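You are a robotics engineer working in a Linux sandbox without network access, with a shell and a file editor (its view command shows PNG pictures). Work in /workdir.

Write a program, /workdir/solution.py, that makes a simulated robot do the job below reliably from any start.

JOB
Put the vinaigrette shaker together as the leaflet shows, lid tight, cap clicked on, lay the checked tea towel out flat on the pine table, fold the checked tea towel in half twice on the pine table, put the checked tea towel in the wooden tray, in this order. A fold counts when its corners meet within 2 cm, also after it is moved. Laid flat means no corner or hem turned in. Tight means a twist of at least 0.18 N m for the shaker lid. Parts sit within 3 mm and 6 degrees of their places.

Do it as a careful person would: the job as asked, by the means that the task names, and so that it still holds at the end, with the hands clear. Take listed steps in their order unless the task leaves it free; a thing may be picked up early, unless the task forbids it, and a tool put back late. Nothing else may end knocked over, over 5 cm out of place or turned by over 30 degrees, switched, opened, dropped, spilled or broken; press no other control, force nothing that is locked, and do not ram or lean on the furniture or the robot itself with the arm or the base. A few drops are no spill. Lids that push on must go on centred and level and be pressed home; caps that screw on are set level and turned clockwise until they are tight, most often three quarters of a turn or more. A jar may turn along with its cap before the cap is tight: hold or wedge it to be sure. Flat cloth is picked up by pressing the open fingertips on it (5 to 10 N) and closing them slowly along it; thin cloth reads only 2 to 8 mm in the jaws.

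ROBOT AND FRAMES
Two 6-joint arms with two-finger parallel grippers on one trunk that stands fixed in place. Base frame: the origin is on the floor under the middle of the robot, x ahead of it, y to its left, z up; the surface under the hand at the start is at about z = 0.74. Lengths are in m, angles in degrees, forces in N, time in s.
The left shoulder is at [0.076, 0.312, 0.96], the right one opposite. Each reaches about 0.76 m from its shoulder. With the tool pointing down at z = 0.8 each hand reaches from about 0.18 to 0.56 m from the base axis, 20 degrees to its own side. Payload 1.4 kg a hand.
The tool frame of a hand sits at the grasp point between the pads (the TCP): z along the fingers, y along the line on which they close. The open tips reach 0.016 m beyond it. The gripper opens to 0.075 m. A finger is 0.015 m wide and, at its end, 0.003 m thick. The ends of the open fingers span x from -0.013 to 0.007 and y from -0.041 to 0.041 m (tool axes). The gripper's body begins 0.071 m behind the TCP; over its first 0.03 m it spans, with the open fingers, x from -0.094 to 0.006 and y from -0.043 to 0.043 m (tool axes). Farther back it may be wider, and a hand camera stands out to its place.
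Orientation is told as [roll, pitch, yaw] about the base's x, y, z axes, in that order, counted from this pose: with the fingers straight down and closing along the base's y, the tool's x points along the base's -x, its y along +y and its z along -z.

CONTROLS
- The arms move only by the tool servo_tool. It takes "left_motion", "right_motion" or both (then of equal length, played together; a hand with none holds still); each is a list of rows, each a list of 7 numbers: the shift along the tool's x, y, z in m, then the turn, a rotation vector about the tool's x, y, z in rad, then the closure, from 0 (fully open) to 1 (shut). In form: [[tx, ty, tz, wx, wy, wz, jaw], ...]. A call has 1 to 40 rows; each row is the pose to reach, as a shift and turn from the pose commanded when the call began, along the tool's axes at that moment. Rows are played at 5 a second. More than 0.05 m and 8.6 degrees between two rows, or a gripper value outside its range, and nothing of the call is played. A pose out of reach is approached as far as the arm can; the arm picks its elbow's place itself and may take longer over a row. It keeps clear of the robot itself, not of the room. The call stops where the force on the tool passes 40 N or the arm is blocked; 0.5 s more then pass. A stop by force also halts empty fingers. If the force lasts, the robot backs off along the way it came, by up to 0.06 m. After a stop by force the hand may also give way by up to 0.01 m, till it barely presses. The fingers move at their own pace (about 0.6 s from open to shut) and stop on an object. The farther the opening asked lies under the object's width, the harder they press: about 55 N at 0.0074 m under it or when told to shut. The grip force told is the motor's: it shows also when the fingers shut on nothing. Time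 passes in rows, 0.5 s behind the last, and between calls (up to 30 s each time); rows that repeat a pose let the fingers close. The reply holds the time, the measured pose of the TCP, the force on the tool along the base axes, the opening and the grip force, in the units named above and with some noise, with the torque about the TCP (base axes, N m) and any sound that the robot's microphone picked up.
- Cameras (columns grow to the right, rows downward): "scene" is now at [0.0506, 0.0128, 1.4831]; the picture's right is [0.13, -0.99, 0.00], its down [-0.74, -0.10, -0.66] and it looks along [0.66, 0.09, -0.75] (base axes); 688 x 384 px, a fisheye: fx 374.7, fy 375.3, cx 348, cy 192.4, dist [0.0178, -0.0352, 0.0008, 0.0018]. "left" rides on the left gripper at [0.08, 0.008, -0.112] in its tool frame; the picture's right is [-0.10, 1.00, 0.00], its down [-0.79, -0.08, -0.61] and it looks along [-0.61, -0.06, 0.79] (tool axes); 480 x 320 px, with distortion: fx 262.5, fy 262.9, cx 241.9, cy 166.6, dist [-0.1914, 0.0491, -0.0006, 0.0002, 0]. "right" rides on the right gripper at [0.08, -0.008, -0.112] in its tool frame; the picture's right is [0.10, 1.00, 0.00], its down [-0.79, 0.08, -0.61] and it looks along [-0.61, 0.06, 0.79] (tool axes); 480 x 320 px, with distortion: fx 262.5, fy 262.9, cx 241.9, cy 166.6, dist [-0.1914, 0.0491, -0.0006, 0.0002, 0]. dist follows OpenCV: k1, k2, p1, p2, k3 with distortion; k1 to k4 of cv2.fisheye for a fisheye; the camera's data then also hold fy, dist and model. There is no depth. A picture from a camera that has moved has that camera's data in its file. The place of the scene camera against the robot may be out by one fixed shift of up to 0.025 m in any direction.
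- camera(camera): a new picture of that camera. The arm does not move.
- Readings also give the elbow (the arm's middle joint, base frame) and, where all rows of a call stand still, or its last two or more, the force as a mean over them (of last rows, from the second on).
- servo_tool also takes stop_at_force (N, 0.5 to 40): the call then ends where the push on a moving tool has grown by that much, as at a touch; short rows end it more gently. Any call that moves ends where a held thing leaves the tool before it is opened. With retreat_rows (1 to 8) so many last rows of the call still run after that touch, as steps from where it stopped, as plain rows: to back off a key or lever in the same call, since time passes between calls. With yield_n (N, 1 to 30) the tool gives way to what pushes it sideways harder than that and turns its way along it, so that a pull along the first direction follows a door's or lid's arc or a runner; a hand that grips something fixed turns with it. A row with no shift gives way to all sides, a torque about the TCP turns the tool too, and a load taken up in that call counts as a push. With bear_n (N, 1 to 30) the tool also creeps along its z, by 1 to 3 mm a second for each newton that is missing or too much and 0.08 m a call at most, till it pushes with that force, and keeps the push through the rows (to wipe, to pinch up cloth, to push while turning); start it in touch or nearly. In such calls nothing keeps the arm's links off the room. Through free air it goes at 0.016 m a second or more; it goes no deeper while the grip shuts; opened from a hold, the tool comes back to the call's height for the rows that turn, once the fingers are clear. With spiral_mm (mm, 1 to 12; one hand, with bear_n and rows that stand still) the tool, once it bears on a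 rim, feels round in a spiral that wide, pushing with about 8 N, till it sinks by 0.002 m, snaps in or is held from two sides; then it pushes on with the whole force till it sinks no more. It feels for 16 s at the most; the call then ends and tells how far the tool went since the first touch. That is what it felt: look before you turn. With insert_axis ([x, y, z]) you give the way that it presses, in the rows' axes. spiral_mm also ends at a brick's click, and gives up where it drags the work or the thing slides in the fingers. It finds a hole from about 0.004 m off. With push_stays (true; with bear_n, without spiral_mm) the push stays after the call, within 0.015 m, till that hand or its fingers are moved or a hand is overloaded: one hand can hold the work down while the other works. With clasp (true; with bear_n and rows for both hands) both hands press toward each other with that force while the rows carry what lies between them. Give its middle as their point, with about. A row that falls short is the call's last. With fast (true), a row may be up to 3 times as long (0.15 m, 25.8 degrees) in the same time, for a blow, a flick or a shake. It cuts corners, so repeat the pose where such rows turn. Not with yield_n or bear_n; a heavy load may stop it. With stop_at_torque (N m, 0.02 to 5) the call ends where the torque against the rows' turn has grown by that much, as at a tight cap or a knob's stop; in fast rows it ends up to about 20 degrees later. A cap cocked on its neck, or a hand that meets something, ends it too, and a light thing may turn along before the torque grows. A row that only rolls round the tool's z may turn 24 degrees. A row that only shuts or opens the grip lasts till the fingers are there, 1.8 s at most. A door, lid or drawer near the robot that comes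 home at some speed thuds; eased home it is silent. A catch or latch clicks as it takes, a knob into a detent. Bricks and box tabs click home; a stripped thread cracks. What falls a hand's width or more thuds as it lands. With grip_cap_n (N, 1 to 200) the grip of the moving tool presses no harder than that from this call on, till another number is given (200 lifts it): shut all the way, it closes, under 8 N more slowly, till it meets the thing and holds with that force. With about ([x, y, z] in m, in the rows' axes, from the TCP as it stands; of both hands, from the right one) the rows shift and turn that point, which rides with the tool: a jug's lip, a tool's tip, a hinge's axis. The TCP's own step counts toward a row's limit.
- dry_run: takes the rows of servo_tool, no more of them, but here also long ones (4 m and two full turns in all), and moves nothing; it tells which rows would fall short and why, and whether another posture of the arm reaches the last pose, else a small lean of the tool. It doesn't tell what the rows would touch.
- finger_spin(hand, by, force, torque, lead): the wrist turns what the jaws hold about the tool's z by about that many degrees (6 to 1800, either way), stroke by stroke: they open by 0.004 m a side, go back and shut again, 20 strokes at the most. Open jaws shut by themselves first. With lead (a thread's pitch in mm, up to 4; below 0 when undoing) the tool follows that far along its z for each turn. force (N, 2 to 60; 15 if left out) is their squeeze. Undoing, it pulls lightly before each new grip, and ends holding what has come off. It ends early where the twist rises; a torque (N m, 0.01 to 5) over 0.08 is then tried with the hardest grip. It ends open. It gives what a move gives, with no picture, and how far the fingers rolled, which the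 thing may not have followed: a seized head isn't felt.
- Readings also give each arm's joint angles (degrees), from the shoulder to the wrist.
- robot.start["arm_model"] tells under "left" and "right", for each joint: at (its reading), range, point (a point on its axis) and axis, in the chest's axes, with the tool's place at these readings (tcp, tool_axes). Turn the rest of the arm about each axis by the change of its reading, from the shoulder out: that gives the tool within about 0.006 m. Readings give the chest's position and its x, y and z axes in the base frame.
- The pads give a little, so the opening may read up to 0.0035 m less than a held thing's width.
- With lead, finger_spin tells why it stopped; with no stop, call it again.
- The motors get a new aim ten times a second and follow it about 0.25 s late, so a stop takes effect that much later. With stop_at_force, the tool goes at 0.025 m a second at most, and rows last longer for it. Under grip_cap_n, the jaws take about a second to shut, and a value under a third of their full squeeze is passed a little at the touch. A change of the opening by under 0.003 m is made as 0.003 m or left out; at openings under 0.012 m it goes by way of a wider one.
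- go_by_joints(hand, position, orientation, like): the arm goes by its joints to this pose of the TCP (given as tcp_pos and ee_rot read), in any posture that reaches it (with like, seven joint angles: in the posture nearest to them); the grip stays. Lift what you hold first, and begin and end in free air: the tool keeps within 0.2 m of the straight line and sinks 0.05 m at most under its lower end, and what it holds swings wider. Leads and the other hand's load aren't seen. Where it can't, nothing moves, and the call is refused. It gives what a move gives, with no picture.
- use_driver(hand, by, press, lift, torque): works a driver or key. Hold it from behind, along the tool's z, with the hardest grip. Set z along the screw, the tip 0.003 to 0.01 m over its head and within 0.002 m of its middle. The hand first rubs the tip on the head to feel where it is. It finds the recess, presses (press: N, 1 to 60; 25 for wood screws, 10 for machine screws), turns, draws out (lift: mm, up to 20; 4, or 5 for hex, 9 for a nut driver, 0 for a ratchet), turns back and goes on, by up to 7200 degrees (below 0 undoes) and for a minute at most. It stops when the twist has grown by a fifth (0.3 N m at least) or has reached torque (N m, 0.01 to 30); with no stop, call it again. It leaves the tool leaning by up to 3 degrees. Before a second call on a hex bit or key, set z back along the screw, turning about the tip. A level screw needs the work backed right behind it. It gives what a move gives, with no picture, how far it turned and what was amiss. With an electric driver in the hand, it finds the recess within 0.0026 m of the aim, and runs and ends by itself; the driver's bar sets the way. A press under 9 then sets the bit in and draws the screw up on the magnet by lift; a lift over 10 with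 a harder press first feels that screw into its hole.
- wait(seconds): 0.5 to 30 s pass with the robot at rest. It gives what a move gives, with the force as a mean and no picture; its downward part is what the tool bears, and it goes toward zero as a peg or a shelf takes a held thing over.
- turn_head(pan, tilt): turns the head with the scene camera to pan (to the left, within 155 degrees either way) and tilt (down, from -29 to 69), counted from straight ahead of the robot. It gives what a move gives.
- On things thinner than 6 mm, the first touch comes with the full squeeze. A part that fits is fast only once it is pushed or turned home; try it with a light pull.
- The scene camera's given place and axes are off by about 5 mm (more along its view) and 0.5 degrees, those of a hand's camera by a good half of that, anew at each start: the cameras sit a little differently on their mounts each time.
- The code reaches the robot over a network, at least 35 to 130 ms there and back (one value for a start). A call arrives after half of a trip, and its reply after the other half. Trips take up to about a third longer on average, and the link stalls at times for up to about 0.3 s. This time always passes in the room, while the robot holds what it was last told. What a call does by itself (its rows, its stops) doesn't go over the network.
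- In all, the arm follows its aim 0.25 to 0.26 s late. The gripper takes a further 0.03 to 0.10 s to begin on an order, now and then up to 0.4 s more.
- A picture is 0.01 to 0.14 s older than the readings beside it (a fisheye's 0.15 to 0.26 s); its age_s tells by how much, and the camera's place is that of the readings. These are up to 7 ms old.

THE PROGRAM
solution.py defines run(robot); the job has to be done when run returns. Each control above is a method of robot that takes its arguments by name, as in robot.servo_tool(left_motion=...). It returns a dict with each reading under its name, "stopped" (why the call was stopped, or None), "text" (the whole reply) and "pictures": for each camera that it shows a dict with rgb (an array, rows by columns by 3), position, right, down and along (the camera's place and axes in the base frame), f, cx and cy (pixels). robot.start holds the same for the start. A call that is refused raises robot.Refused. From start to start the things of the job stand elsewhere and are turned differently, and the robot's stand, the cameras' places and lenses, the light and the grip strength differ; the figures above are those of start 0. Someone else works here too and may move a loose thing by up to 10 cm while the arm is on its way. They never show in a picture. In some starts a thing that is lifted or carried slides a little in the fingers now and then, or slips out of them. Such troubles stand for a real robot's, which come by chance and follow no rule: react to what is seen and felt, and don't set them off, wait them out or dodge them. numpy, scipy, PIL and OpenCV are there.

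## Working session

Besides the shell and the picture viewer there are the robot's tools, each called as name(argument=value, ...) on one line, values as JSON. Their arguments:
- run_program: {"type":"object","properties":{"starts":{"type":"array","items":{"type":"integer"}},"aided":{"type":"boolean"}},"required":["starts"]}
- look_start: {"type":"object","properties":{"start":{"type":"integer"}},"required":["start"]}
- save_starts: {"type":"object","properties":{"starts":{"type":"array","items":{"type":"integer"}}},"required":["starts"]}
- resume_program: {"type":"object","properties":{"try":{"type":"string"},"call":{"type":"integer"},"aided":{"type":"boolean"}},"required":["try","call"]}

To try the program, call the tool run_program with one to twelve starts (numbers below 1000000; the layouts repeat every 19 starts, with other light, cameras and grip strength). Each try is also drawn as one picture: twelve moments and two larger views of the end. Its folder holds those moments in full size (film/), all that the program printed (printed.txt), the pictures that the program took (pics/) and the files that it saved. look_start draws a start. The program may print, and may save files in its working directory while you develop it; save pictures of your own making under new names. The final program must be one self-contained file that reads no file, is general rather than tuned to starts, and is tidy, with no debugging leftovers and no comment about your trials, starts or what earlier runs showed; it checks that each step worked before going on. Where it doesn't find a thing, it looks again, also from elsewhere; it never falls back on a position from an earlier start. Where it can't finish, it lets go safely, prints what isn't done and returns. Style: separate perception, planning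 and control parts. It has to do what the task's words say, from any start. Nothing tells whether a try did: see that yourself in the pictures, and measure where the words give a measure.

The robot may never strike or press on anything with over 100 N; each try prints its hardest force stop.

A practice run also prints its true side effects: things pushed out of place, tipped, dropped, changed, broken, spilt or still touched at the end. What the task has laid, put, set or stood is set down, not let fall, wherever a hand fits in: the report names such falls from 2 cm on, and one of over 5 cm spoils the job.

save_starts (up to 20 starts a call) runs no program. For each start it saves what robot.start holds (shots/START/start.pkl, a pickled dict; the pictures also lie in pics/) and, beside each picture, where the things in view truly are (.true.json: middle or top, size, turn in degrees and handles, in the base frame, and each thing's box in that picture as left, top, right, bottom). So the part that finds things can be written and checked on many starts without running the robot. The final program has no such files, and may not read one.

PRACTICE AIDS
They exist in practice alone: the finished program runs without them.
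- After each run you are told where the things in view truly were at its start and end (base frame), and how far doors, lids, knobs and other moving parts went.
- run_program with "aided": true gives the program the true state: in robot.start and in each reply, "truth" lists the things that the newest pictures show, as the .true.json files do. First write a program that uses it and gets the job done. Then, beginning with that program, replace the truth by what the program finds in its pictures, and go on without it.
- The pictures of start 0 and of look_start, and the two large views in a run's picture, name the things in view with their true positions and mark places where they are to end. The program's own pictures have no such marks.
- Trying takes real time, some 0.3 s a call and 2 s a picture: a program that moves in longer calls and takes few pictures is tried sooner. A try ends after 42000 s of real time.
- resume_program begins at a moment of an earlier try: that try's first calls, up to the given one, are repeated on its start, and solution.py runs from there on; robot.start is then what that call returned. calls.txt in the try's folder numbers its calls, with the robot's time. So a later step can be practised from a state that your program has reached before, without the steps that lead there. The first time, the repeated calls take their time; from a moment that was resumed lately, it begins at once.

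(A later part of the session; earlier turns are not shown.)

```bash
cd /workdir/dev; cat > c7.py <<'E'
import re,glob,sys,numpy as np
for f in sorted(glob.glob(f'/workdir/runs/{sys.argv[1]}*/trace.txt')):
    L=open(f).read().split('\n'); last=None; hang=None
    def cs(l): return np.array([[float(x) for x in g.split()] for g in re.findall(r'\[([-\d. e]+)\]',l[6:])][-4:])
    for l in L:
        if re.match(r'\[\d+\] laid \d',l):
            c=cs(l)
            if hang is not None:
                low=np.argsort(hang[:,2])[:2]; low=low[np.argsort(hang[low,1])]
                def short(c,k): return round(1000*(0.35+0.495-np.linalg.norm(c[k]-c[(k+1)%4])-np.linalg.norm(c[k]-c[k-1])))
                print(f[-13:-10],n,'AWAY' if hang[:,0].mean()<0.4 else 'BACK',' | '.join(f"c{k} before {short(last,k):4} air {round(1000*(hang[k,2]-0.74)):3} after {short(c,k):3} z{round(1000*(c[k,2]-0.74)):3}" for k in low),'held after',[short(c,k) for k in range(4) if k not in low]); hang=None
            last=c
        if '] stretched' in l: st=cs(l); n=l[:5]
        if '] hang' in l: hang=st
E
python3 c7.py 109
```

```text
152 [142] BACK c3 before  399 air  53 after   1 z  4 | c2 before  474 air  14 after   7 z  4 held after [12, 19]
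153 [126] BACK c0 before  485 air  81 after 195 z  1 | c1 before  578 air  60 after  65 z  9 held after [52, 182]
153 [163] AWAY c3 before  182 air  25 after  48 z  1 | c2 before   52 air  12 after  17 z 14 held after [90, 60]
153 [210] BACK c0 before   90 air  19 after  34 z  1 | c1 before   60 air  99 after  13 z  8 held after [35, 56]
153 [262] AWAY c3 before   45 air  38 after  11 z  1 | c2 before   16 air  13 after  18 z 20 held after [6, 13]
153 [262] AWAY c3 before    5 air  38 after 801 z  1 | c2 before    8 air  13 after 808 z  1 held after [808, 815]
154 [194] BACK c3 before  370 air  52 after   9 z  1 | c2 before  464 air 106 after 118 z  7 held after [27, 136]
154 [245] AWAY c0 before   27 air  31 after  21 z  2 | c1 before  136 air  21 after  10 z 23 held after [5, 16]
155 [234] BACK c2 before  406 air  14 after  75 z  1 | c3 before  305 air  29 after  56 z  1 held after [39, 58]
155 [290] AWAY c1 before   11 air  15 after  47 z 20 | c0 before   22 air  19 after  78 z  1 held after [75, 106]
155 [323] BACK c2 before   75 air  68 after  48 z  1 | c3 before  106 air  90 after  49 z  1 held after [59, 58]
156 [147] BACK c0 before  478 air  51 after  59 z  1 | c1 before  554 air  33 after  -3 z  5 held after [14, 76]
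156 [206] AWAY c3 before   87 air  39 after  41 z  1 | c2 before   32 air   8 after  24 z  6 held after [21, 3]
156 [263] AWAY c3 before   26 air  31 after  31 z  7 | c2 before   15 air   2 after   5 z  7 held after [34, 8]
156 [328] BACK c0 before   33 air  39 after  45 z  4 | c1 before    0 air  35 after  -2 z  9 held after [15, 62]
156 [364] AWAY c3 before   62 air  32 after  35 z  4 | c2 before   15 air   1 after  23 z  1 held after [34, 22]
158 [247] BACK c0 before  209 air  27 after   0 z  2 | c1 before  177 air  41 after  -4 z  1 held after [0, 3]
158 [247] BACK c0 before   -5 air  27 after 818 z  1 | c1 before   -7 air  41 after 829 z  1 held after [817, 807]
159 [177] BACK c3 before  188 air  63 after  13 z  1 | c2 before  315 air  21 after   6 z  1 held after [17, 10]
159 [177] BACK c3 before   -4 air  63 after 798 z  2 | c2 before    0 air  21 after 811 z  1 held after [815, 828]
161 [157] BACK c0 before  481 air  11 after  31 z  1 | c1 before  557 air  40 after  51 z  1 held after [42, 22]
161 [209] AWAY c3 before   -1 air  39 after   1 z  1 | c2 before   22 air  44 after  23 z 14 held after [41, 64]
161 [359] BACK c0 before  204 air  16 after 112 z  7 | c1 before  307 air 322 after 257 z  3 held after [148, 2]
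163 [153] BACK c3 before  377 air  64 after  97 z  8 | c1 before  559 air 280 after 292 z  1 held after [77, 313]
163 [277] BACK c3 before  177 air  58 after  25 z 22 | c2 before  234 air   7 after   4 z  1 held after [26, 6]
163 [343] AWAY c0 before   26 air  30 after  22 z  1 | c1 before    6 air  26 after  10 z  1 held after [17, 30]
163 [416] BACK c3 before   31 air  56 after  12 z 13 | c2 before    3 air  23 after   9 z  2 held after [8, 4]
164 [204] BACK c3 before  381 air  52 after  26 z 22 | c2 before  462 air  93 after  78 z  1 held after [46, 98]
164 [245] AWAY c0 before   46 air   4 after  30 z  3 | c1 before   98 air  39 after  64 z 35 held after [58, 24]
166 [152] BACK c0 before  484 air  43 after  34 z  1 | c1 before  567 air  38 after   5 z  7 held after [46, 75]
166 [209] AWAY c3 before   37 air  22 after  72 z  1 | c2 before   13 air   2 after  43 z  1 held after [29, 0]
166 [267] AWAY c3 before   75 air  20 after  88 z  1 | c2 before   40 air  18 after  61 z  1 held after [55, 27]
166 [300] AWAY c3 before   88 air  30 after  24 z  1 | c2 before   61 air  13 after   7 z  1 held after [27, 10]
166 [300] AWAY c3 before    1 air  30 after 513 z  2 | c2 before    0 air  13 after 520 z  1 held after [509, 516]
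167 [149] BACK c0 before  482 air  56 after  31 z  1 | c1 before  563 air  30 after   7 z 17 held after [30, 55]
167 [205] AWAY c3 before   19 air  27 after  -2 z  1 | c2 before    2 air  10 after   0 z  5 held after [-1, 1]
167 [205] AWAY c3 before   -3 air  27 after 682 z  1 | c2 before    1 air  10 after 631 z  1 held after [660, 609]
```

```bash
cd /workdir/dev; sed -n 160,241p src/20_view.py; cat > /tmp/r.py <<'E'
import pickle,glob,numpy as np
n=0
for f in sorted(glob.glob('/workdir/runs/*/log.pkl')):
    try: L=pickle.load(open(f,'rb'))
    except Exception: continue
    if L.get('call0') or len(L['calls'])<100: continue
    T={}
    for c in L['calls']:
        for t in c[2].get('truth') or []:
            if 'centre' in t: T.setdefault(t['name'],[]).append(t['centre'])
    n+=1
    for k,v in T.items():
        if any(w in k for w in ('tray','board','leaflet')):
            d=np.linalg.norm(np.array(v)-v[0],axis=1)
            if d.max()>0.02: print(f[14:-8],k,d.max().round(3),np.diff(d).max().round(3))
print(n)
E
timeout 500 python3 /tmp/r.py; python3 - <<'E'
import pickle
for r in ('132','133'):
    import glob
    L=pickle.load(open(glob.glob(f'/workdir/runs/{r}*')[0]+'/log.pkl','rb')); print(r,[ (L.get('call0',0)+i,c[2]['right_opening']) for i,c in enumerate(L['calls']) if c[2].get('right_opening',1)<0.008][:24])
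E
```

```text
    return x + step * spread


@dataclass
class Slab:
    """A rectangular thing on the table; yaw is the bearing of its length."""
    centre: np.ndarray
    yaw: float
    size: tuple

    @property
    def axes(self):
        return np.array([heading(self.yaw)[:2], heading(self.yaw + 90)[:2]])

    def at(self, along, across, z=TABLE):
        """The point that lies so far from the centre, along the length and to the left of it."""
        return vec(self.centre + (along, across) @ self.axes, z)

    def corners(self):
        return self.centre + np.array([[-1, -1], [1, -1], [1, 1], [-1, 1]]) * self.size / 2 @ self.axes

    def distance(self, points):
        """The level distance of points from the outline, negative inside."""
        beyond = abs((np.asarray(points)[..., :2] - self.centre) @ self.axes.T) - np.divide(self.size, 2)
        return norm(np.maximum(beyond, 0)) + np.minimum(beyond.max(-1), 0)

    def outline(self, spacing, inset=0.0):
        """Points along the four sides, less an inset at the corners, with their outward normals."""
        corners, points, normals = self.corners(), [], []
        for a, b in zip(corners, np.roll(corners, -1, 0)):
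            along = unit(b - a)
            steps = np.linspace(inset, norm(b - a) - inset, int(norm(b - a) / spacing + 0.01))
            points.append(a + steps[:, None] * along)
            normals.append(np.tile((along[1], -along[0]), (len(steps), 1)))
        return np.vstack(points), np.vstack(normals)


def best_rectangle(inside, around, grid, size, yaws):
    """The rectangle that is best filled by one map and ringed by another, with its score."""
    span = int(norm(vec(size)) / 2 / grid.cell) + 6
    offsets = (np.indices((2 * span + 1,) * 2).transpose(1, 2, 0) - span) * grid.cell
    best = (-np.inf, None)
    for yaw in yaws:
        distance = Slab(np.zeros(2), yaw, size).distance(offsets)
        score = 0
        for image, zone in ((inside, (distance < 0) & (distance > -0.03)), (around, (distance > 0) & (distance < 0.016))):
            score = score + cv2.filter2D(image.astype(np.float32), -1, (zone / zone.sum()).astype(np.float32),
                                         borderType=cv2.BORDER_CONSTANT)
        cell = np.unravel_index(score.argmax(), score.shape)
        if score[cell] / 2 > best[0]:
            best = (score[cell] / 2, Slab(grid.place(cell), float(yaw), size))
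    return best


BOARD_SIZE, BOARD_HEIGHT = (0.24, 0.17), 0.007
TRAY_SIZE, TRAY_HEIGHT, TRAY_FLOOR = (0.305, 0.235), 0.03, 0.005


def find_board(view):
    """The white prep board, roughly, or None."""
    colours = Colours(view)
    lit = view.from_above((~colours.dark).astype(np.float32), WORKTOP, TABLE + 0.005)
    pale = view.from_above(colours.pale, WORKTOP, TABLE + 0.005)
    score, board = best_rectangle(lit * (pale > 0.6), lit * (pale < 0.4), WORKTOP, BOARD_SIZE, range(-90, 90, 3))
    return board if score > 0.7 else None


def find_tray(view):
    """The tray, which is darker and redder than the pine, roughly, or None."""
    colours = Colours(view)
    wood, redder, dark, dim = (view.from_above(image.astype(np.float32), WORKTOP, TABLE + TRAY_HEIGHT / 2) for image in (
        colours.cloth < 0.55, colours.red - 0.13 * np.minimum(colours.blue, 0) > 0.032, colours.dark, colours.dim))
    floor = grown(grown(wood * redder > 0.5, -2), 3)
    tray = wood * np.maximum(np.clip(dim - 0.4, 0, 1) * (0.5 + 0.5 * grown(floor, 4)), floor)
    hidden = grown(grown(dark > 0.5, -3), 4)
    inside, outside = np.where(hidden, 0.8, tray), np.where(hidden, 0.6, 1 - tray)
    lengthwise, crosswise = (best_rectangle(inside, outside, WORKTOP, TRAY_SIZE, range(first, first + 90, 2)) for first in (-45, 45))
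    score, tray = crosswise if crosswise[0] > lengthwise[0] + 0.12 else lengthwise
    trace("tray", score)  #DBG
    return tray if score > 0.62 else None


132 [(299, 0.0025), (301, 0.0025), (302, 0.0025), (303, 0.0025), (305, 0.0025), (347, 0.0029), (349, 0.0029), (350, 0.0029), (351, 0.0029), (353, 0.0029), (401, 0.0025), (403, 0.0025), (404, 0.0025), (405, 0.0025), (407, 0.0025)]
133 [(302, 0.0029), (304, 0.0029), (305, 0.0029), (306, 0.0029), (308, 0.0029), (309, 0.0029), (310, 0.0029), (311, 0.0029), (312, 0.0029), (313, 0.0029), (314, 0.0029), (315, 0.0029), (316, 0.0029), (317, 0.0029), (319, 0.0029), (320, 0.0029), (322, 0.0029), (324, 0.0029), (326, 0.0029)]Traceback (most recent call last):
  File "/tmp/r.py", line 6, in <module>
    if L.get('call0') or len(L['calls'])<100: continue
       ^^^^^
AttributeError: 'list' object has no attribute 'get'
```

```bash
cd /workdir/dev; sed -i "s/if L.get('call0')/if not isinstance(L,dict) or 'calls' not in L or L.get('call0')/" /tmp/r.py; timeout 500 python3 /tmp/r.py | tail -30
```

```text
108_start133 prep board 0.023 0.022
108_start134 prep board 0.03 0.015
108_start137 prep board 0.034 0.03
108_start140 prep board 0.034 0.028
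108_start142 prep board 0.023 0.02
108_start147 prep board 0.037 0.029
108_start149 prep board 0.044 0.025
108_start150 prep board 0.049 0.026
56
```

```bash
cd /workdir/dev; cat > /tmp/e.py <<'E'
from ed import *
P,T,F,S='32_cloth_planning.py','60_towel.py','62_folds.py','64_stow.py'
sub(P,'(0.35, 0.49), 0.225','(0.35, 0.49), 0.235')
sub(P,'NEAREST_HEM + 0.005 + USUAL','NEAREST_HEM + USUAL')
sub(P,'cost += abs(pitch) / 16 + awkwardness','cost += abs(pitch) / 24 + (pitch / 24) ** 2 + awkwardness')
cut(P,'def laying(','def scooping(','''def laying(drop, run_in, doubt, drag=0.028):
    """The (distance from the end, height) stations of hands that lay out cloth which hangs `drop` below them.

    They glide in over `run_in`, through the heights at which the hem may touch, so that the table draws it out instead
    of turning it under. Then they go `drag` farther than the cloth is long, so that it stays taut.
    """
    glide = [(-run_in, doubt + 0.03), (-run_in, doubt), (-min(drag, 0.1 * run_in), -doubt)]
    stations = [(ahead - drop, drop + height) for ahead, height in glide]
    for height in np.arange(drop - doubt - 0.03, 0.025, -0.025):
        ahead = -drag * math.sqrt(height / drop) - draping(height, 0.4 * (drop - height))
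        stations.append((max(ahead, stations[-1][0]), height))
    return stations + [(0, 0.008)]


''')
sub(P,'def plan_stroke(','''def hovering(arm, pose):
    """The pose over another from which the hand's camera has a good view of what lies about the fingertips' place."""
    back = at_height(pose.R[:, 0], 0) * 0.11 * max(-pose.R[2, 0], 0)
    return overhead(arm, pose.shifted(back), pose.p[2] + 0.065)


def any_yaw(arm, point):
    return [(abs(turn) / 45, arm.outward(point) + turn) for turn in range(-90, 91, 15)]


def plan_stroke(''')
sub(P,'''    yaws = [(abs(turn) / 45, arm.outward(corner.tip) + turn) for turn in range(-90, 91, 15)]
''','')
sub(P,'plan_pinch(arms, arm, end, yaws, room, gap)','plan_pinch(arms, arm, end, any_yaw(arm, end), room, gap)')
cut(P,'def plan_view(','def giving_way(','')
cut(T,'    def close_look(','    def hover(','')
sub(T,'overhead(arm, pose, pose.p[2] + 0.065)]\n                         for','hovering(arm, pose)]\n                         for')
sub(T,'[pose, overhead(arm, pose, pose.p[2] + 0.065)]','[pose, hovering(arm, pose)]')
sub(T,'''            poses[arm] = poses[arm].shifted(seen + inward * (ridge.inset - (beyond or 0)) - points[arm])
''','''            point = seen + inward * (ridge.inset - (beyond or 0))
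            poses[arm] = poses[arm].shifted(point - points[arm])
            if awkwardness(arm, poses[arm], self.room, gap, sink=PRESS_DEPTH) == math.inf:
                poses[arm] = plan_ridge(arm, point, inwards[arm], self.room, gap, ridge.pitch, ridge.leeway)
                self.approach({arm: poses[arm]})
''')
sub(T,'''            if self.grips:
                self.carry(plan_setting_down''','''            if any(fingertips(arm)[2] > TABLE + 0.025 for arm in self.grips):
                self.carry(plan_setting_down''')
sub(T,'"""Sets the towel down in the middle of the bare pine, if it is held, and parks the hands."""','"""Sets the towel down in the middle of the bare pine, if it is held aloft, and parks the hands."""')
sub(T,'self.depths = 0.195,','self.depths = 0.17,')
cut(T,'    @staticmethod\n    def gap_for','    def span(','''    @staticmethod
    def gap_for(corner, misses=0):
        return (0.042 if corner.sound else 0.052) + 0.01 * misses

    def corner_pose(self, arm, corner, facing, misses=0):
        """The pose astride a corner, as near to its tip as the hand can get; or None."""
        poses = (plan_pinch(self.rig.arms, arm, corner.tip + corner.inward * (self.INSET + 0.008 * misses + deeper),
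                            astride(corner, facing), self.room, self.gap_for(corner, misses)) for deeper in (0, 0.012, 0.025))
        return next(filter(None, poses), None)

    def take_corners(self, corners, facing, misses=0):
        """Pinches {arm: Corner}, after a close look at each. A hand that misses tries again, farther in."""
        poses = {arm: self.corner_pose(arm, corner, facing, misses) for arm, corner in corners.items()}
        if None in poses.values():
            raise Trouble("a corner of the towel is out of reach")
        self.hover(poses)
        for arm, corner in corners.items():
            cloth = self.glance(arm, corner.tip)
            seen = cloth.corner_near(corner, 0.025) or cloth.corner_toward(-corner.inward, corner.tip, 0.07)
            trace("corner", arm.name, round(corner.angle), corner.sound, seen and (round(seen.angle), mm(seen.tip - corner.tip), near_truth(seen.tip)))  #DBG
            if seen is None:
                raise Trouble("the towel is not where it was")
            corners = {**corners, arm: replace(corner, tip=seen.tip, inward=seen.inward if seen.angle < 110 else corner.inward)}
            poses[arm] = self.corner_pose(arm, corners[arm], facing, misses) or poses[arm]
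        gap = max(self.gap_for(corner, misses) for corner in corners.values())
        sags = self.press_on(poses, gap, 10 + misses)
        self.level([arm for arm in corners if corners[arm].sound or misses], gap)
        try:
            self.pinch({arm: bearing(corner.inward) for arm, corner in corners.items()}, sags)
        except Dropped:
            if misses == 2:
                raise
            missed = {arm: corner for arm, corner in corners.items() if arm.opening < self.EMPTY}
            self.release(*missed)
            self.take_corners(missed, facing, misses + 1)

''')
sub(T,'def lay_out(self, side, doubt=0.008):','def lay_out(self, side, doubt=0.018):')
sub(T,'self.lay_out(-side, 0.02)','self.lay_out(-side, 0.024)')
cut(T,'        arms, trailing, drop = self.rig.arms','        spy("hang")','''        arms, trailing, drop = self.rig.arms, -self.TRAILING * side, self.place.size[0] - self.HELD_INSET
        first = -side * self.place.size[0] / 2 - 0.012 * (side == self.BACK)
        run_in = max(side * (self.place.centre[0] + first - self.depths[side == self.BACK]), 0)
        *way, end = [(first + side * (drop + ahead), height) for ahead, height in laying(drop, run_in, doubt)]
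        span = self.stretch((way[0][0] + 0.06 * side, way[0][1]), trailing)
        self.abreast(way[:1], span, trailing, self.PULL, hold=5)
''')
sub(T,'    INSET, PULL = 0.02, 3\n','    INSET, PULL, TRAILING = 0.02, 3, 45\n')
cut(T,'    def open_sheet(',None,'''    def draw_into_place(self, sheet):
        """Presses on the sheet near the hem that is to lead, clear of the board, and slides it."""
        side, poses, shifts = np.sign(self.place.centre[0] - sheet.at(0, 0)[0]), {}, {}
        for arm in self.rig.arms:
            spots = [(side * (sheet.size[0] / 2 - 0.03), arm.side * aside) for aside in (0.21, 0.18, 0.15, 0.12)]
            spot = next((spot for spot in spots if self.layout.board.distance(np.array([sheet.at(*spot), self.place.at(*spot)])).min() > 0.025), spots[-1])
            point = sheet.at(*spot)
            poses[arm], shifts[arm] = plan_pinch(self.rig.arms, arm, point, any_yaw(arm, point), self.room, 0.008), self.place.at(*spot) - point
        if None in poses.values():
            raise Trouble("the towel's edge is out of reach")
        aside = np.clip(np.mean([shift[1] for shift in shifts.values()]), -0.02, 0)
        self.rig.follow({arm: [overhead(arm, pose, 0.86), pose.raised(0.025)] for arm, pose in poses.items()}, gap=0.008)
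        self.press(poses, 6)
        self.rig.straight({arm: leant_into_reach(arm, goal, 2, goal.to_base(TIPS)) or arm.target for arm, shift in shifts.items()
                           for goal in [arm.target.shifted(vec(side * max(side * shift[0], 0), aside, 0))]},
                          pace=0.006, push={arm: arm.load for arm in poses}, free=False)
        self.rig.relax(*poses)
        self.release(*poses, gap=0.008)

    def full_sheet(self, cloth):
        """The towel as a Sheet if it lies open at its full size with a long hem toward the robot, or else None."""
        if len(cloth.top.points) < 60:
            return None
        sheet = Sheet(cloth, self.place.yaw)
        trace("flat?", len(sheet.weave.points), mm(sheet.size), mm(sheet.sides()), mm(sheet.raggedness()), [int(c.sound) for c in cloth.corners], round(sheet.yaw), mm(sheet.at(-sheet.size[0] / 2, 0)[0]), *sides())  #DBG
        full = (sheet.size > (0.345, 0.485)).all() and sheet.size[0] < 0.39 and (sheet.sides() > (0.335, 0.475)).all()
        return sheet if full and abs(sheet.yaw) < 16 and sheet.raggedness() < 0.04 else None

    def in_place(self, sheet):
        return -0.013 < sheet.at(0, 0)[0] - self.place.centre[0] < 0.022 and abs(sheet.yaw) < 10

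    def spread(self, *hints):
        """Lays the towel out till it lies flat, and returns it as a Sheet. `hints` are corners known to be its own."""
        side, passes, touches = self.BACK, 0, []
        while True:
            cloth = self.survey()
            trace("laid", 0, towel_truth()); mark(f"laid{ncall()}", self); self.TRAILING = pick(45, 90)  #DBG
            sheet = self.full_sheet(cloth)
            if sheet and self.in_place(sheet) and touches[-1:] == [self.smooth] and sheet.raggedness() < 0.014:
                return sheet
            self.rig.check_time()
            touch = sheet and (self.smooth if self.in_place(sheet) else self.draw_into_place)
            try:
                if touch and touches[-1:] != [touch] and len(touches) < 3:
                    touches.append(touch)
                    touch(sheet)
                else:
                    touches = []
                    if passes < 6 and (side := self.lay_again(cloth, -side)):
                        passes += 1
                    else:
                        side, passes, known, hints = self.BACK, 0, hints, ()
                        self.open_out(cloth, *known)
                park(self.rig)
            except Trouble as trouble:
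                print(f"While laying the towel out: {trouble}.")
                trace("TROUBLE", trouble)  #DBG
                side, passes = -side, passes + 1
                self.free_hands()
''')
sub(T,'trace("pass", each, "blunt" if blunt else "astride")','trace("pass", each, "blunt" if blunt else "astride", self.TRAILING)')

sub(F,'WAY, PULL = 80, 2.5','WAY, PULL = 84, 2.5')
sub(F,'''        crease, along = vec(0.41, min(lane(self.layout)[1] - 0.06, 0.06), TABLE), heading(self.WAY)
        stations = laying(drop, 0.025, 0.015)
        stations[0] = stations[0][0], drop + 0.045
''','''        low, high = lane(self.layout)
        crease, along = vec(0.42, min(low + 0.39, high - 0.06, 0.06), TABLE), heading(self.WAY)
        stations = laying(drop - 0.008, 0.09, 0.015)
''')
sub(F,'''        self.leave_crease()
        return Sheet(self.survey(), 0)''','''        self.leave_crease()
        return self.checked(0, HALVED, "the corners of the first fold do not meet")''')
sub(T,'    def glance(','''    def checked(self, yaw, size, complaint):
        """The folded towel as a Sheet, if its outline shows that its layers lie on one another."""
        sheet = Sheet(self.survey(), yaw)
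        trace("checked", mm(sheet.size), mm(sheet.sides()), mm(sheet.raggedness()), len(sheet.weave.points), round(sheet.yaw), fold_truth(sheet.yaw, size is HALVED), level=0)  #DBG
        if abs(sheet.size - size).max() > 0.013 or sheet.raggedness() > 0.02:
            raise Untidy(complaint)
        return sheet

    def glance(''')
sub('26_cloth.py','CHECK = 0.04\n','CHECK = 0.04\nHALVED, QUARTERED = (0.365, 0.249), (0.183, 0.249)\n')
sub('10_geometry.py','''has left it."""
''','''has left it."""


class Untidy(Trouble):
    """The towel lies so that it has to be laid out anew."""


class OutOfTime(Exception):
    """The job has been tried for as long as makes sense."""
''')
sub('40_control.py','''        self.sounds = []
''','''        self.sounds, self.time = [], 0.0
''')
sub('40_control.py','''        for arm in self.arms:
            arm.read(reply)
''','''        self.time = reply["time"]
        for arm in self.arms:
            arm.read(reply)
''')
sub('40_control.py','''    def look(''','''    def check_time(self):
        if self.time > self.PATIENCE:
            raise OutOfTime(f"it has not worked out in {self.time / 60:.0f} minutes")

    def look(''')
sub('40_control.py','''0.048, 8.3
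''','''0.048, 8.3
    PATIENCE = 1700
''')

sub(F,'GATHER, SCOOP_GAP = 0.018, 0.034','GATHERS, SCOOP_GAP = (0.018, 0.016, 0.022), 0.034')
sub(F,'def raise_ruck(self, sheet):','def raise_ruck(self, sheet, gather):')
sub(F,'shift = vec(0.006, max','shift = vec(np.clip(0.23 - corner[0], 0.006, 0.03), max')
sub(F,'0.074 - self.GATHER, rows=4 + round(shift[1] / 0.008)','0.074 - gather, rows=4 + round(norm(shift) / 0.008)')
sub(F,'''stands out beside its fingertips."""''','''stands out from its fingertips: along the hems and across."""''')
sub(F,'near_truth(tips, 0.1), level=0)','near_truth(tips, 0.1))')
sub(F,'return (tips - cloth.raised(corner.tip, tips[2] - 0.004)) @ heading(yaw)','return rotation(-UP * yaw)[:2] @ (tips - cloth.raised(corner.tip, tips[2] - 0.004))')
sub(F,'self.flap(yaw) - self.FLAP','self.flap(yaw)[0] - self.FLAP')
sub(F,'right.force, level=0)  #DBG\n        spy("mouth"','right.force)  #DBG\n        spy("mouth"')
sub(F,'right.force, level=0)  #DBG\n        spy("in"','right.force)  #DBG\n        spy("in"')
sub(F,'"true", two(yaw), level=0)','"true", fold_truth(yaw))')
sub(F,'    def pinch_crease(','''    def holds_both(self, yaw):
        """Lifts the corners a little, and tells whether no layer stays behind on the table."""
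        right, pose = self.rig.right, self.rig.right.target
        self.rig.straight({right: pose.shifted(rotation(UP * yaw) @ vec(0.015, 0.01, 0.04))}, pace=0.01, hold=3)
        behind = self.flap(yaw)[1]
        trace("both?", mm(behind), right.opening, mm(np.sort(C()[:, 2] - TABLE)), level=0)  #DBG
        self.rig.straight({right: pose}, pace=0.01)
        return behind < 0.028

    def slip_out(self, yaw):
        right = self.rig.right
        self.grips.pop(right, None)
        self.work_jaws({right: right.target.raised(0.003)}, 0.014, rows=3)
        self.rig.straight({right: right.target.shifted(heading(yaw - 90) * 0.04 + UP * 0.005)}, pace=0.006, hold=0)

    def pinch_crease(''')
sub(F,'''        left = self.rig.left
        self.rig.relax(left)
        self.rig.straight({left: left.target.raised(0.04)}, pace=0.012, hold=0)
        inside''','''        left = self.rig.left
        inside''')
sub(F,'''        self.grips[right] = Grip(station_of(right), yaw, sag)
        self.check_grips()
''','''        self.grips[right] = Grip(station_of(right), yaw, sag)
''')
sub(F,'''        self.work_jaws({right: right.target.raised(0.003)}, 0.014, rows=3)
        self.rig.straight({right: right.target.shifted(heading(yaw - 90) * 0.04 + UP * 0.005)}, pace=0.006, hold=0)
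        self.work_jaws({left''','''        self.slip_out(yaw)
        self.work_jaws({left''')
sub(F,'raise Trouble("the towel\'s far end','raise Untidy("the towel\'s far end')
sub(F,'''        for _ in range(4):
            self.sweep(corner, yaw, folding_over''','''        for leeway in (0.005, 0.005, 0.007, 0.009, 0.013):
            self.sweep(corner, yaw, folding_over''')
sub(F,'abs(jut) < 0.005 and abs(aside) < 0.006','abs(jut) < leeway and abs(aside) < leeway + 0.001')
sub(F,'raise Trouble("the corners of the second fold do not come','raise Untidy("the corners of the second fold do not come')
cut(F,'    def take_end(',None,'''    def take_corners(self, sheet):
        """Takes the two near corners with the right hand. Returns the bearing of their hems."""
        left, right = self.rig.arms
        for gather in self.GATHERS:
            mouth = self.raise_ruck(sheet, gather)
            self.run_to_corners(mouth, self.reach_under(mouth, sheet.yaw), sheet.yaw)
            self.rig.relax(left)
            self.rig.straight({left: left.target.raised(0.04)}, pace=0.012, hold=0)
            if right.opening > self.EMPTY:
                self.spots = {right: (self.flap(sheet.yaw)[0], self.BITE), left: (self.PINCHED, 2 * sheet.half(1) - self.PINCH_INSET)}
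                if self.holds_both(sheet.yaw):
                    return sheet.yaw
            trace("TROUBLE not both", right.opening, level=0)  #DBG
            self.slip_out(sheet.yaw)
            self.free_hands()
            sheet = self.checked(0, HALVED, "the first fold has come apart")
        raise Untidy("the towel's corners are not to be taken together")

    def fold(self, sheet):
        """Folds the halved sheet and returns the quartered one, with its axis running from the corners to the new crease."""
        left, yaw = self.rig.left, self.take_corners(sheet)
        self.pinch_crease(at_height(fingertips(left), TABLE) + rotation(UP * yaw) @ vec(0.015 - self.RUCK, 0.016, 0), yaw)
        mark(f"held{ncall()}", self); keep("spots", list(self.spots.values()), yaw)  #DBG
        corner = at_height(fingertips(left), TABLE) - rotation(UP * yaw) @ vec(self.PINCH_GAP / 2, self.spots[left][1], 0)
        self.sweep(corner, yaw, [(0, 0.06, 25), (0.04, 0.16, 90), (0.04, 0.27, 90)], 0.02, hold=0)
        corner, yaw = self.lay_lower_half()
        self.lay_upper_half(corner, yaw)
        self.leave_end(yaw)
        return self.checked(yaw, QUARTERED, "the corners of the second fold do not meet")
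''')
sub(F,'''    TRAY_ROOM, PULL = 0.15, 2
''','''    TRAY_ROOM, PULL = 0.15, 2

    def __init__(self, rig, layout, parts):
        super().__init__(rig, layout, parts)
        self.spots = {}
''')

open('/workdir/dev/src/64_stow.py','w').write('''

class Stower(ClothHandler):
    """Moves the folded towel into the tray without letting it hang. The sheet's axis runs from its corners to its crease."""

    ROOM, BITE, LIFT = 0.12, 0.02, 0.05

    def slide(self, middle, place, turn):
        """Presses on the middle of a flat thing, slides it to a place and turns it there."""
        arm = self.rig.left if middle[1] > 0.15 else self.rig.right
        pose = plan_slide(arm, middle, place, turn, self.room)
        self.approach({arm: pose})
        self.press_on({arm: pose}, WIDEST, 8, 0.005)
        for shift, angle in (place - middle, 0), (0, turn / 2), (0, turn / 2):
            self.level([arm], WIDEST)
            pose = arm.target.shifted(shift + UP * 0.0008 * (arm.force[2] - 7))
            self.rig.straight({arm: pose.turned(rotation(UP * angle), pose.to_base(TIPS))}, pace=0.012, push={arm: arm.load}, free=False)
            trace("slid", arm.force)  #DBG
        self.rig.relax(arm)
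        self.release(arm, gap=WIDEST)
        park(self.rig, arm)

    def square_up(self, sheet):
        """Brings the towel to lie beside the tray, with its crease toward it."""
        for _ in range(5):
            self.layout.follow_tray(self.rig.look())
            tray = self.layout.tray
            place, turn = tray.at(0, TRAY_SIZE[1] / 2 + self.ROOM + sheet.half(0)), wrap(tray.yaw - 90 - sheet.yaw)
            trace("square", mm(sheet.at(0, 0) - place), round(turn), fold_truth(sheet.yaw))  #DBG
            if abs(turn) < 6 and norm(sheet.at(0, 0) - place) < 0.02:
                return sheet
            self.slide(sheet.at(0, 0), place, turn)
            sheet = Sheet(self.survey(), sheet.yaw + 0.8 * turn)
        raise Trouble("the folded towel does not slide into place")

    def take_crease(self, sheet):
        """Slides a finger under the middle of the crease and shuts the hand. Tells whether it holds all four layers."""
        right, inward, edge = self.rig.right, -heading(sheet.yaw), sheet.at(sheet.size[0] / 2, 0)
        way = rotation(UP * 25) @ inward
        start = scooping(edge - way * 0.025 + inward * 0.01, sheet.yaw + 90, 0.04)
        self.rig.travel(right, start.raised(0.04), hold=0)
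        sag = self.press_on({right: start}, 0.04, 4.5, 0.005)[right]
        spy("edge", right)  #DBG
        for step, push in ((0, 0.8 * way - 2 * UP), (0.03, 1.5 * (way - UP))):
            self.rig.straight({right: right.pose.shifted(way * step)}, pace=0.005, least=2, push={right: push}, free=False, stop_at_force=15)
        spy("under", right); trace("under", mm((right.pose.p - start.p) @ inward - 0.013), fold_truth(sheet.yaw), mm(C().mean(0)))  #DBG
        self.rig.straight({right: right.pose.raised(0.003)}, least=2, free=False)
        self.work_jaws({right: right.target.shifted(-right.target.R[:, 1] * 0.01)}, 0, rows=4)
        self.grips[right] = Grip(station_of(right), sheet.yaw + 180, sag)
        spy("shut", right); trace("shut", right.opening, fold_truth(sheet.yaw), level=0)  #DBG
        return right.opening > 0.002

    def leave_crease(self):
        right = self.rig.right
        self.grips.clear()
        self.work_jaws({right: right.target}, 0.022, rows=4)
        self.rig.straight({right: right.target.backed(0.035)}, pace=0.006, hold=0)
        self.release(right, gap=0.022)
        park(self.rig, right)

    def draw_in(self):
        """Draws the towel low over the tray's wall."""
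        right, tray, wall = self.rig.right, self.layout.tray, TRAY_SIZE[1] / 2
        way = [(wall + self.ROOM - 0.005, 0.02), (wall + 0.07, 0.04), (wall, self.LIFT), (0.05, self.LIFT), (0, 0.9 * self.LIFT),
               (self.BITE + 0.02 - wall, 0.03)]
        self.carry({right: [self.grips[right].station(tray.at(0.005, across, TABLE + height), tray.yaw + 90, heading(tray.yaw - 90) * 10)
                            for across, height in way]}, 0.01)

    def stow(self, sheet):
        for _ in range(3):
            sheet = self.square_up(sheet)
            mark(f"turned{ncall()}", self)  #DBG
            if self.take_crease(sheet):
                break
            self.leave_crease()
            sheet = Sheet(self.survey(), sheet.yaw)
        else:
            raise Trouble("the folded towel is not to be taken by its crease")
        self.draw_in()
        self.leave_crease()
        sheet = self.checked(self.layout.tray.yaw - 90, QUARTERED, "the folds have come apart on the way into the tray")
        trace("in tray", mm(self.layout.tray.distance(sheet.cloth.contour).max()), level=0)  #DBG
        if self.layout.tray.distance(sheet.cloth.contour).max() > 0.008:
            raise Untidy("the towel hangs over the tray's wall")

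    def restore_board(self):
        """Slides the board back if the towel has dragged it along."""
        home = self.layout.board
        for _ in range(3):
            board = find_board(self.rig.look())
            turn = board and wrap(home.yaw - board.yaw, 180)
            if board is None or norm(board.centre - home.centre) < 0.035 and abs(turn) < 20:
                return
            self.slide(board.at(0, 0, TABLE + BOARD_HEIGHT), home.at(0, 0, TABLE + BOARD_HEIGHT), turn)
''')
sub(P,'def giving_way(','''def plan_slide(arm, middle, place, turn, room):
    """A pose that presses on a flat thing's middle and can go on to slide it to a place and turn it there; or None."""
    options = []
    for yaw, pitch in itertools.product(np.clip(-turn, -60, 90) + np.arange(-90, 91, 15), (0, 10, -10, 20, -20, 30)):
        poses = [tips_at(point, tool_axes(yaw + angle, pitch)) for point, angle in ((middle, 0), (place, 0), (place, turn / 2), (place, turn))]
        cost = max(awkwardness(arm, pose, room, WIDEST, sink=PRESS_DEPTH) for pose in poses)
        options.append((cost + abs(pitch) / 8 + abs(yaw + turn) / 60, poses[0]))
    return best(options)


def giving_way(''')
sub('23_layout.py','''    @staticmethod
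    def at(''','''    def follow_tray(self, view):
        """Takes note of the tray's new place if it has been moved."""
        tray = find_tray(view)
        trace("tray?", tray and (mm(tray.centre - self.tray.centre), round(tray.yaw - self.tray.yaw)))  #DBG
        if tray and (norm(tray.centre - self.tray.centre) > 0.025 or abs(tray.yaw - self.tray.yaw) > 8):
            self.tray = tray

    @staticmethod
    def at(''')
E
python3 - <<'E'
import sys; sys.path.insert(0,'/workdir/dev'); exec(open('/tmp/e.py').read())
E
cat >> dbg.py <<'E'
RNG=np.random.default_rng(1)
def pick(*a): return a[RNG.integers(len(a))]
def terse(*a): return str(a).replace(',','').replace("'",'')[1:-1]
def fold_truth(way,half=False):
    c=C(); c=np.c_[c@np.array([heading(way),heading(way+90)]).T,c[:,2]-TABLE]
    if not c[:,:2].any(): return ''
    if half:
        c=c[np.lexsort((c[:,2],c[:,0]>c[:,0].mean()))]; return terse('near',mm((c[1]-c[0])[:2]),'far',mm((c[3]-c[2])[:2]),'z',mm(c[:,2]))
    c=c[np.argsort(c[:,2])]; return terse(mm((c[1:]-c[0])[:,:2]),'z',mm(c[:,2]),'max',mm(norm(c[:,None]-c).max()))
E
sed -i 's/rig.robot = robot; rig.sounds = \[\]/rig.robot = robot; rig.sounds = []; rig.time = 0/' dbg.py; sed -i 's/s.sounds=\[\]; s.rows=0/s.sounds=[]; s.time=0; s.rows=0/' fake.py; cat env.py
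cat > /tmp/r.py <<'E'
from fake import *
for r in sorted(glob.glob('/workdir/runs/109*'))+glob.glob('/workdir/runs/134*'):
    n=r.split('/')[-1]; l=load_log(n); k=list(l['states'])[-1]; lay=unplain(pickle.loads(l['states'][k][1]))[2][0]
    calls={s[0] for s in l['states'].values()}; vs=[v for v in l['views'] if v.fisheye and v.call in calls][-4:]
    print(n,[t and (mm(t.centre-lay.tray.centre),round(t.yaw-lay.tray.yaw)) for v in vs for t in [find_tray(v)]],[t and (mm(t.centre-lay.board.centre),round(wrap(t.yaw-lay.board.yaw,180))) for v in vs[-1:] for t in [find_board(v)]])
E
python3 - <<'E'
import sys; sys.path.insert(0,'/workdir/dev'); exec(open('/tmp/r.py').read())
E
```

```text
import sys; sys.path.insert(0,'/workdir/dev')
import build, mont, glob, json
open('/tmp/sol_dev.py','w').write(build.source(True)); sys.path.insert(0,'/tmp')
from sol_dev import *
import sol_dev
def show(ims,cols=2,scale=1.0,out='/workdir/view/a.png'): mont.mont([np.ascontiguousarray(i) for i in ims],out,cols,scale)
109_start152 [([4, 12], -2), ([4, 8], -2), ([8, -8], 0), ([4, -8], 2)] [([-2, -2], 2)]
109_start153 [([11, -1], 0), ([11, -1], 0), ([11, -1], 0), ([11, -1], 0)] [([-1, -1], 0)]
109_start154 [([11, 0], 0), ([11, -4], 0), ([11, -4], 0), ([11, -4], 0)] [([-2, -1], 0)]
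109_start155 [([3, 15], 1), ([3, 15], -1), ([3, 15], 1), ([3, 11], -1)] [([-1, 2], 0)]
109_start156 [([4, 10], -1), ([4, 10], 1), ([4, 10], -1), ([4, 10], 1)] [([1, 11], 0)]
109_start158 [([7, -12], 1), ([7, -12], 1), ([7, -12], 1), ([7, -12], 1)] [([-1, 0], 1)]
109_start159 [([10, 5], 0), ([10, 5], 0), ([10, 5], 0), ([10, 5], 0)] [([1, -1], 1)]
109_start161 [([12, -5], 0), ([12, -1], 0), ([12, -1], 0), ([12, -1], 0)] [([3, 9], -5)]
109_start163 [([12, 6], 0), ([12, 6], 0), ([12, 6], 0), ([12, -2], 2)] [([-2, 1], -1)]
109_start164 [([6, -4], 0), ([6, -4], 0), ([6, -4], 0), ([6, -4], 0)] [([1, 15], -4)]
109_start166 [([12, 12], -2), ([12, 8], -4), ([12, 12], -2), ([12, -8], -2)] [([0, -1], 0)]
109_start167 [([4, 6], 0), ([4, 6], 0), ([4, 6], 0), ([4, 6], 0)] [([-3, -2], 1)]
134_start159 [([10, 5], 0)] [([1, -1], 1)]
```

```bash
cd /workdir/dev; cat > /tmp/e.py <<'E'
from ed import *
P,T,F,S='32_cloth_planning.py','60_towel.py','62_folds.py','64_stow.py'
sub('23_layout.py','> 0.025 or','> 0.03 or')
sub('26_cloth.py','HALVED, QUARTERED = (0.365, 0.249)','OPEN, HALVED, QUARTERED = (0.363, 0.498), (0.365, 0.249)')
sub('40_control.py','''        reply = getattr(self.robot, name)(**arguments)
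''','''        try:
            reply = getattr(self.robot, name)(**arguments)
        except self.robot.Refused as refusal:
            raise Trouble(f"a call was refused: {refusal}") from refusal
''')
cut('40_control.py','    def check_time(','    def look(','''    def has_time(self, seconds=0):
        return self.time + seconds < self.PATIENCE

''')
sub('10_geometry.py','''class OutOfTime(Exception):
    """The job has been tried for as long as makes sense."""''','''class GaveUp(Exception):
    """A step has been tried for as long as makes sense."""''')
sub(T,'''            self.rig.check_time()
''','''            if not self.rig.has_time(-100 if sheet else 0):
                raise GaveUp("the towel does not come to lie flat")
''')
cut(T,'    def checked(','    def glance(','''    def measure(self, yaw):
        """The towel as a Sheet whose axis has about this bearing."""
        sheet = Sheet(self.survey(), yaw)
        self.yaw = sheet.yaw
        return sheet

    def checked(self, yaw, size, complaint):
        """The same, if its outline has this size and so shows that the layers lie on one another."""
        sheet = self.measure(yaw)
        fault = max(abs(sheet.size - size).max() / 0.013, sheet.raggedness() / 0.02)
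        trace("checked", round(self.rig.time), terse(mm(sheet.size), mm(sheet.sides()), mm(sheet.raggedness()), round(sheet.yaw)), fold_truth(sheet.yaw, size is HALVED), level=0)  #DBG
        if fault > (1 if self.rig.has_time(400) else 3):
            raise Untidy(complaint)
        if fault > 1:
            print(f"It may be that {complaint}.")
        return sheet

    def persist(self, work, sheet, size):
        """Does a work on a sheet of this size, and begins it again after a trouble that has left the sheet as it was."""
        self.yaw = sheet.yaw
        for last in (False, False, True):
            mark(f"{type(self).__name__}{ncall()}", self)  #DBG
            try:
                return work(sheet)
            except SETBACKS as trouble:
                report(trouble)
                self.free_hands()
                if last or isinstance(trouble, Untidy):
                    raise Untidy(str(trouble)) from trouble
            sheet = self.checked(self.yaw, size, "the towel has been disturbed")

''')
sub(T,'''        self.grips = {}

''','''        self.grips, self.yaw = {}, 0.0

''')
sub(T,'''            except Trouble as trouble:
                print(f"While laying the towel out: {trouble}.")
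                trace("TROUBLE", trouble)  #DBG
''','''            except SETBACKS as trouble:
                report(trouble)
''')
sub(T,'''    def spread(self, *hints):
        """Lays the towel out till it lies flat, and returns it as a Sheet. `hints` are corners known to be its own."""
        side, passes, touches = self.BACK, 0, []''','''    def spread(self, anew):
        """Lays the towel out till it lies flat, and returns it as a Sheet. If `anew`, it is laid even if it lies flat already."""
        side, passes, touches = self.BACK, 0, [None] * 3 * anew''')
sub(T,'''                        side, passes, known, hints = self.BACK, 0, hints, ()
                        self.open_out(cloth, *known)''','''                        side, passes = self.BACK, 0
                        self.open_out(cloth)''')
sub(T,'def open_out(self, cloth, *hints):','def open_out(self, cloth):')
sub(T,'[*hints, *first_corners(cloth)]','first_corners(cloth)')
sub(T,'''        if self.grips:
            self.release(*self.grips)
        park(self.rig)
''','''        with contextlib.suppress(Trouble):
            if self.grips:
                self.release(*self.grips)
        self.grips.clear()
        withdraw(self.rig)
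''')
sub('50_job.py','def park(','''SETBACKS = Trouble, ArithmeticError, LookupError, ValueError


def report(trouble):
    print(f"Setback: {trouble}.")
    trace("TROUBLE", round(RIG[0].time), str(trouble)[:50], [f.name for f in traceback.extract_tb(trouble.__traceback__)[2:5]], level=0)  #DBG


def park(''')
sub('50_job.py','def calibrate(','''def withdraw(rig):
    """Opens the hands, takes them up and parks them, from wherever a trouble has left them."""
    for arm in sorted(rig.arms, key=lambda arm: -arm.pose.p[2]):
        for _ in range(3):
            with contextlib.suppress(Trouble):
                if norm(arm.pose.p - parking(arm).p) > 0.03 or arm.gap < WIDEST:
                    rig.grip([arm], WIDEST)
                    rig.travel(arm, parking(arm))
                break


def calibrate(''')
sub('52_shaker.py','''        rig, arm = self.rig, self.arm
        if rig.right.gap < WIDEST:
            self.release_bottle()
        if self.held and holds(arm, self.held.kind):
            with contextlib.suppress(Dropped):
                self.put_back()
        self.held = None
        rig.grip([arm], WIDEST)
        rig.travel(arm, parking(arm))
''','''        with contextlib.suppress(Trouble):
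            if self.rig.right.gap < WIDEST:
                self.release_bottle()
        for _ in range(2):
            with contextlib.suppress(Trouble):
                if self.held and holds(self.arm, self.held.kind):
                    self.put_back()
        self.held = None
        withdraw(self.rig)
''')
open('/workdir/dev/src/70_run.py','w').write('''

def repeated(step, recover, tries):
    """Does a step, and after a setback recovers and begins it again."""
    for _ in range(tries):
        try:
            return step()
        except SETBACKS as trouble:
            report(trouble)
            recover()
    raise GaveUp(f"it has not worked out in {tries} tries")


def stages(rig):
    """Does the job, and yields the name of each stage as it is begun."""
    yield STAGES[0]
    layout, views = repeated(lambda: calibrate(rig), lambda: withdraw(rig), 3)
    shaker = ShakerJob(rig, layout, views)
    PARTS[0] = shaker.parts  #DBG
    for step in shaker.steps():
        checkpoint(step.__name__, rig, (layout, shaker.parts))  #DBG
        repeated(step, shaker.free_hands, 6)
    withdraw(rig)
    rig.look(); trace("shaker", round(rig.time), truths("lid", "cap"), level=0)  #DBG
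    spreader, first, second, stower = (kind(rig, layout, shaker.parts.values()) for kind in (Spreader, FirstFold, SecondFold, Stower))
    for attempt in itertools.count():
        yield STAGES[1]
        sheet = spreader.spread(anew=attempt > 0)
        trace("flat", round(rig.time), terse(mm(C()[:, 2] - TABLE), *sides()[1:8:2]), level=0)  #DBG
        with contextlib.suppress(*SETBACKS):
            yield STAGES[2]
            sheet = second.persist(second.fold, first.persist(first.fold, sheet, OPEN), HALVED)
            yield STAGES[3]
            stower.persist(stower.stow, sheet, QUARTERED)
            break
    yield STAGES[4]
    repeated(stower.restore_board, stower.free_hands, 2)


STAGES = ("put the shaker together", "lay the towel out flat", "fold the towel twice", "put the towel in the tray",
          "see that the board is in its place")


def run(robot):
    rig, stage = Rig(robot), STAGES[0]
    try:
        for stage in stages(rig):
            print(f"Next: {stage}.")
    except GaveUp as reason:
        print(f"Stopped, as {reason}. Not done: {'; '.join(STAGES[STAGES.index(stage):])}.")
    else:
        print("The job is done.")
    finally:
        withdraw(rig)
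''')
sub('52_shaker.py','''        return [("put the strainer in", self.insert_strainer), ("put the lid on", self.start_lid),
                ("tighten the lid", self.tighten_lid), ("click the cap on", self.fit_cap)]''','''        return self.insert_strainer, self.start_lid, self.tighten_lid, self.fit_cap''')
E
python3 - <<'E'
import sys; sys.path.insert(0,'/workdir/dev'); exec(open('/tmp/e.py').read())
E
echo > y0.py
python3 dry.py y0.py Spreader 'c=job.survey(); s=job.full_sheet(c); print(job.in_place(s)); job.draw_into_place(s); park(rig)
for job.TRAILING in (45,90):
  for side in (1,-1): job.lay_again(c,side); park(rig)
print("\n".join(l for l in LOG["lines"] if "carry" in l)[-900:])' 109_start154:aflat 2>&1 | tail -30
```

```text
False
Traceback (most recent call last):
  File "/workdir/dev/dry.py", line 6, in <module>
    g=vars(sol_dev); g.update(job=job,rig=rig,L=L,R=R); exec(open(sys.argv[1]).read(),g); exec(sys.argv[3],g); print('rows',rig.rows)
                                                                                          ~~~~^^^^^^^^^^^^^^^
  File "<string>", line 3, in <module>
  File "/tmp/sol_dev.py", line 3065, in lay_again
    self.lay_out(each)
    ~~~~~~~~~~~~^^^^^^
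  File "/tmp/sol_dev.py", line 3042, in lay_out
    span = self.stretch((way[0][0] + 0.06 * side, way[0][1]), trailing)
  File "/tmp/sol_dev.py", line 2971, in stretch
    raise Dropped("the towel does not come taut between the hands")
sol_dev.Dropped: the towel does not come taut between the hands
```

```bash
cd /workdir/dev; cat > y0.py <<'E'
def _stretch(self,station,trailing):
    self.abreast([station],0.45,trailing); return 0.45
Spreader.stretch=_stretch
def carries(): print("\n".join(l[4:] for l in LOG["lines"] if "carry" in l)[-1200:])
E
python3 dry.py y0.py Spreader 'c=job.survey()
for job.TRAILING in (45,90):
  for side in (1,-1): job.lay_again(c,side); park(rig)
carries()' 109_start154:aflat 2>&1 | tail -20; python3 dry.py y0.py FirstFold 'S=job.measure(0)
with contextlib.suppress(Untidy): job.fold(S)
carries()' 109_start154:aflat 2>&1 | tail; python3 dry.py y0.py Stower 'S=job.measure(0); job.slide(S.at(0,0),S.at(0,0)+vec(0.02,-0.03,0),-95);print(L.goal,R.goal); job.take_crease(job.measure(-90)); job.draw_in(); job.leave_crease(); b=job.layout.board; job.slide(b.at(0,0.04,0.747),b.at(0,0,0.747),10); job.restore_board(); carries()' 133_start159:fold2 2>&1 | tail
```

```text
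carry 0.277 [(35, 35, 39, 0), (36, 36, -51, 0)]
carry 0.328 [(40, 39, 38, 0), (38, 37, -50, 0)]
carry 0.246 [(37, 26, 39, 0), (34, 3, -51, 0)]
carry 0.17 [(43, 43, -51, 0), (37, 35, 39, 0)]
carry 0.249 [(50, 50, -51, 0), (44, 44, 39, 0)]
carry 0.155 [(45, 11, -51, 0), (40, 29, 39, 0)]
carry 0.285 [(35, 35, -6, 0), (34, 34, -6, 0)]
carry 0.35 [(41, 41, -6, 0), (39, 39, -6, 0)]
carry 0.289 [(39, 26, -6, 0), (32, 11, -6, 0)]
carry 0.177 [(46, 46, -6, 0), (37, 36, -6, 0)]
carry 0.312 [(52, 52, -6, 0), (45, 45, -6, 0)]
carry 0.227 [(47, 27, -6, 0), (41, 29, 24, 0)]
rows 766
  guard 0.008 24 27 0.046 [array([0.506, 0.004, 0.822])]
  guard 0.022 0 6 0.173 [array([ 0.552, -0.003,  0.777])]
[0] checked 0 [359 504] [346 497] 13 -7 near [-3 491] far [-5 492] z [2 16 1 8]
carry 0.04 [(7, 7, -7, 0), (27, 27, -7, 0)]
carry 0.036 [(10, 10, -7, 0), (40, 40, -7, 0)]
carry 0.036 [(41, 41, -6, 0), (38, 28, -6, 0)]
carry 0.036 [(39, 33, -6, 0), (37, 37, -6, 0)]
carry 0.049 [(32, 31, -6, 0), (39, 39, -6, 0)]
rows 269
[ 55.913  -7.092 105.397  69.404  -2.356  13.179] [-52.963  -6.786 106.546  71.21    1.888 -13.295]
[0] shut 0.004 [[-5 -2] [-2 6] [-1 -5]] z [1 1 1 6] max 12
  close right [ 0.374 -0.214  0.785] 0.002
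carry 0.486 [(38, 32, -3, 0)]
rows 360
```

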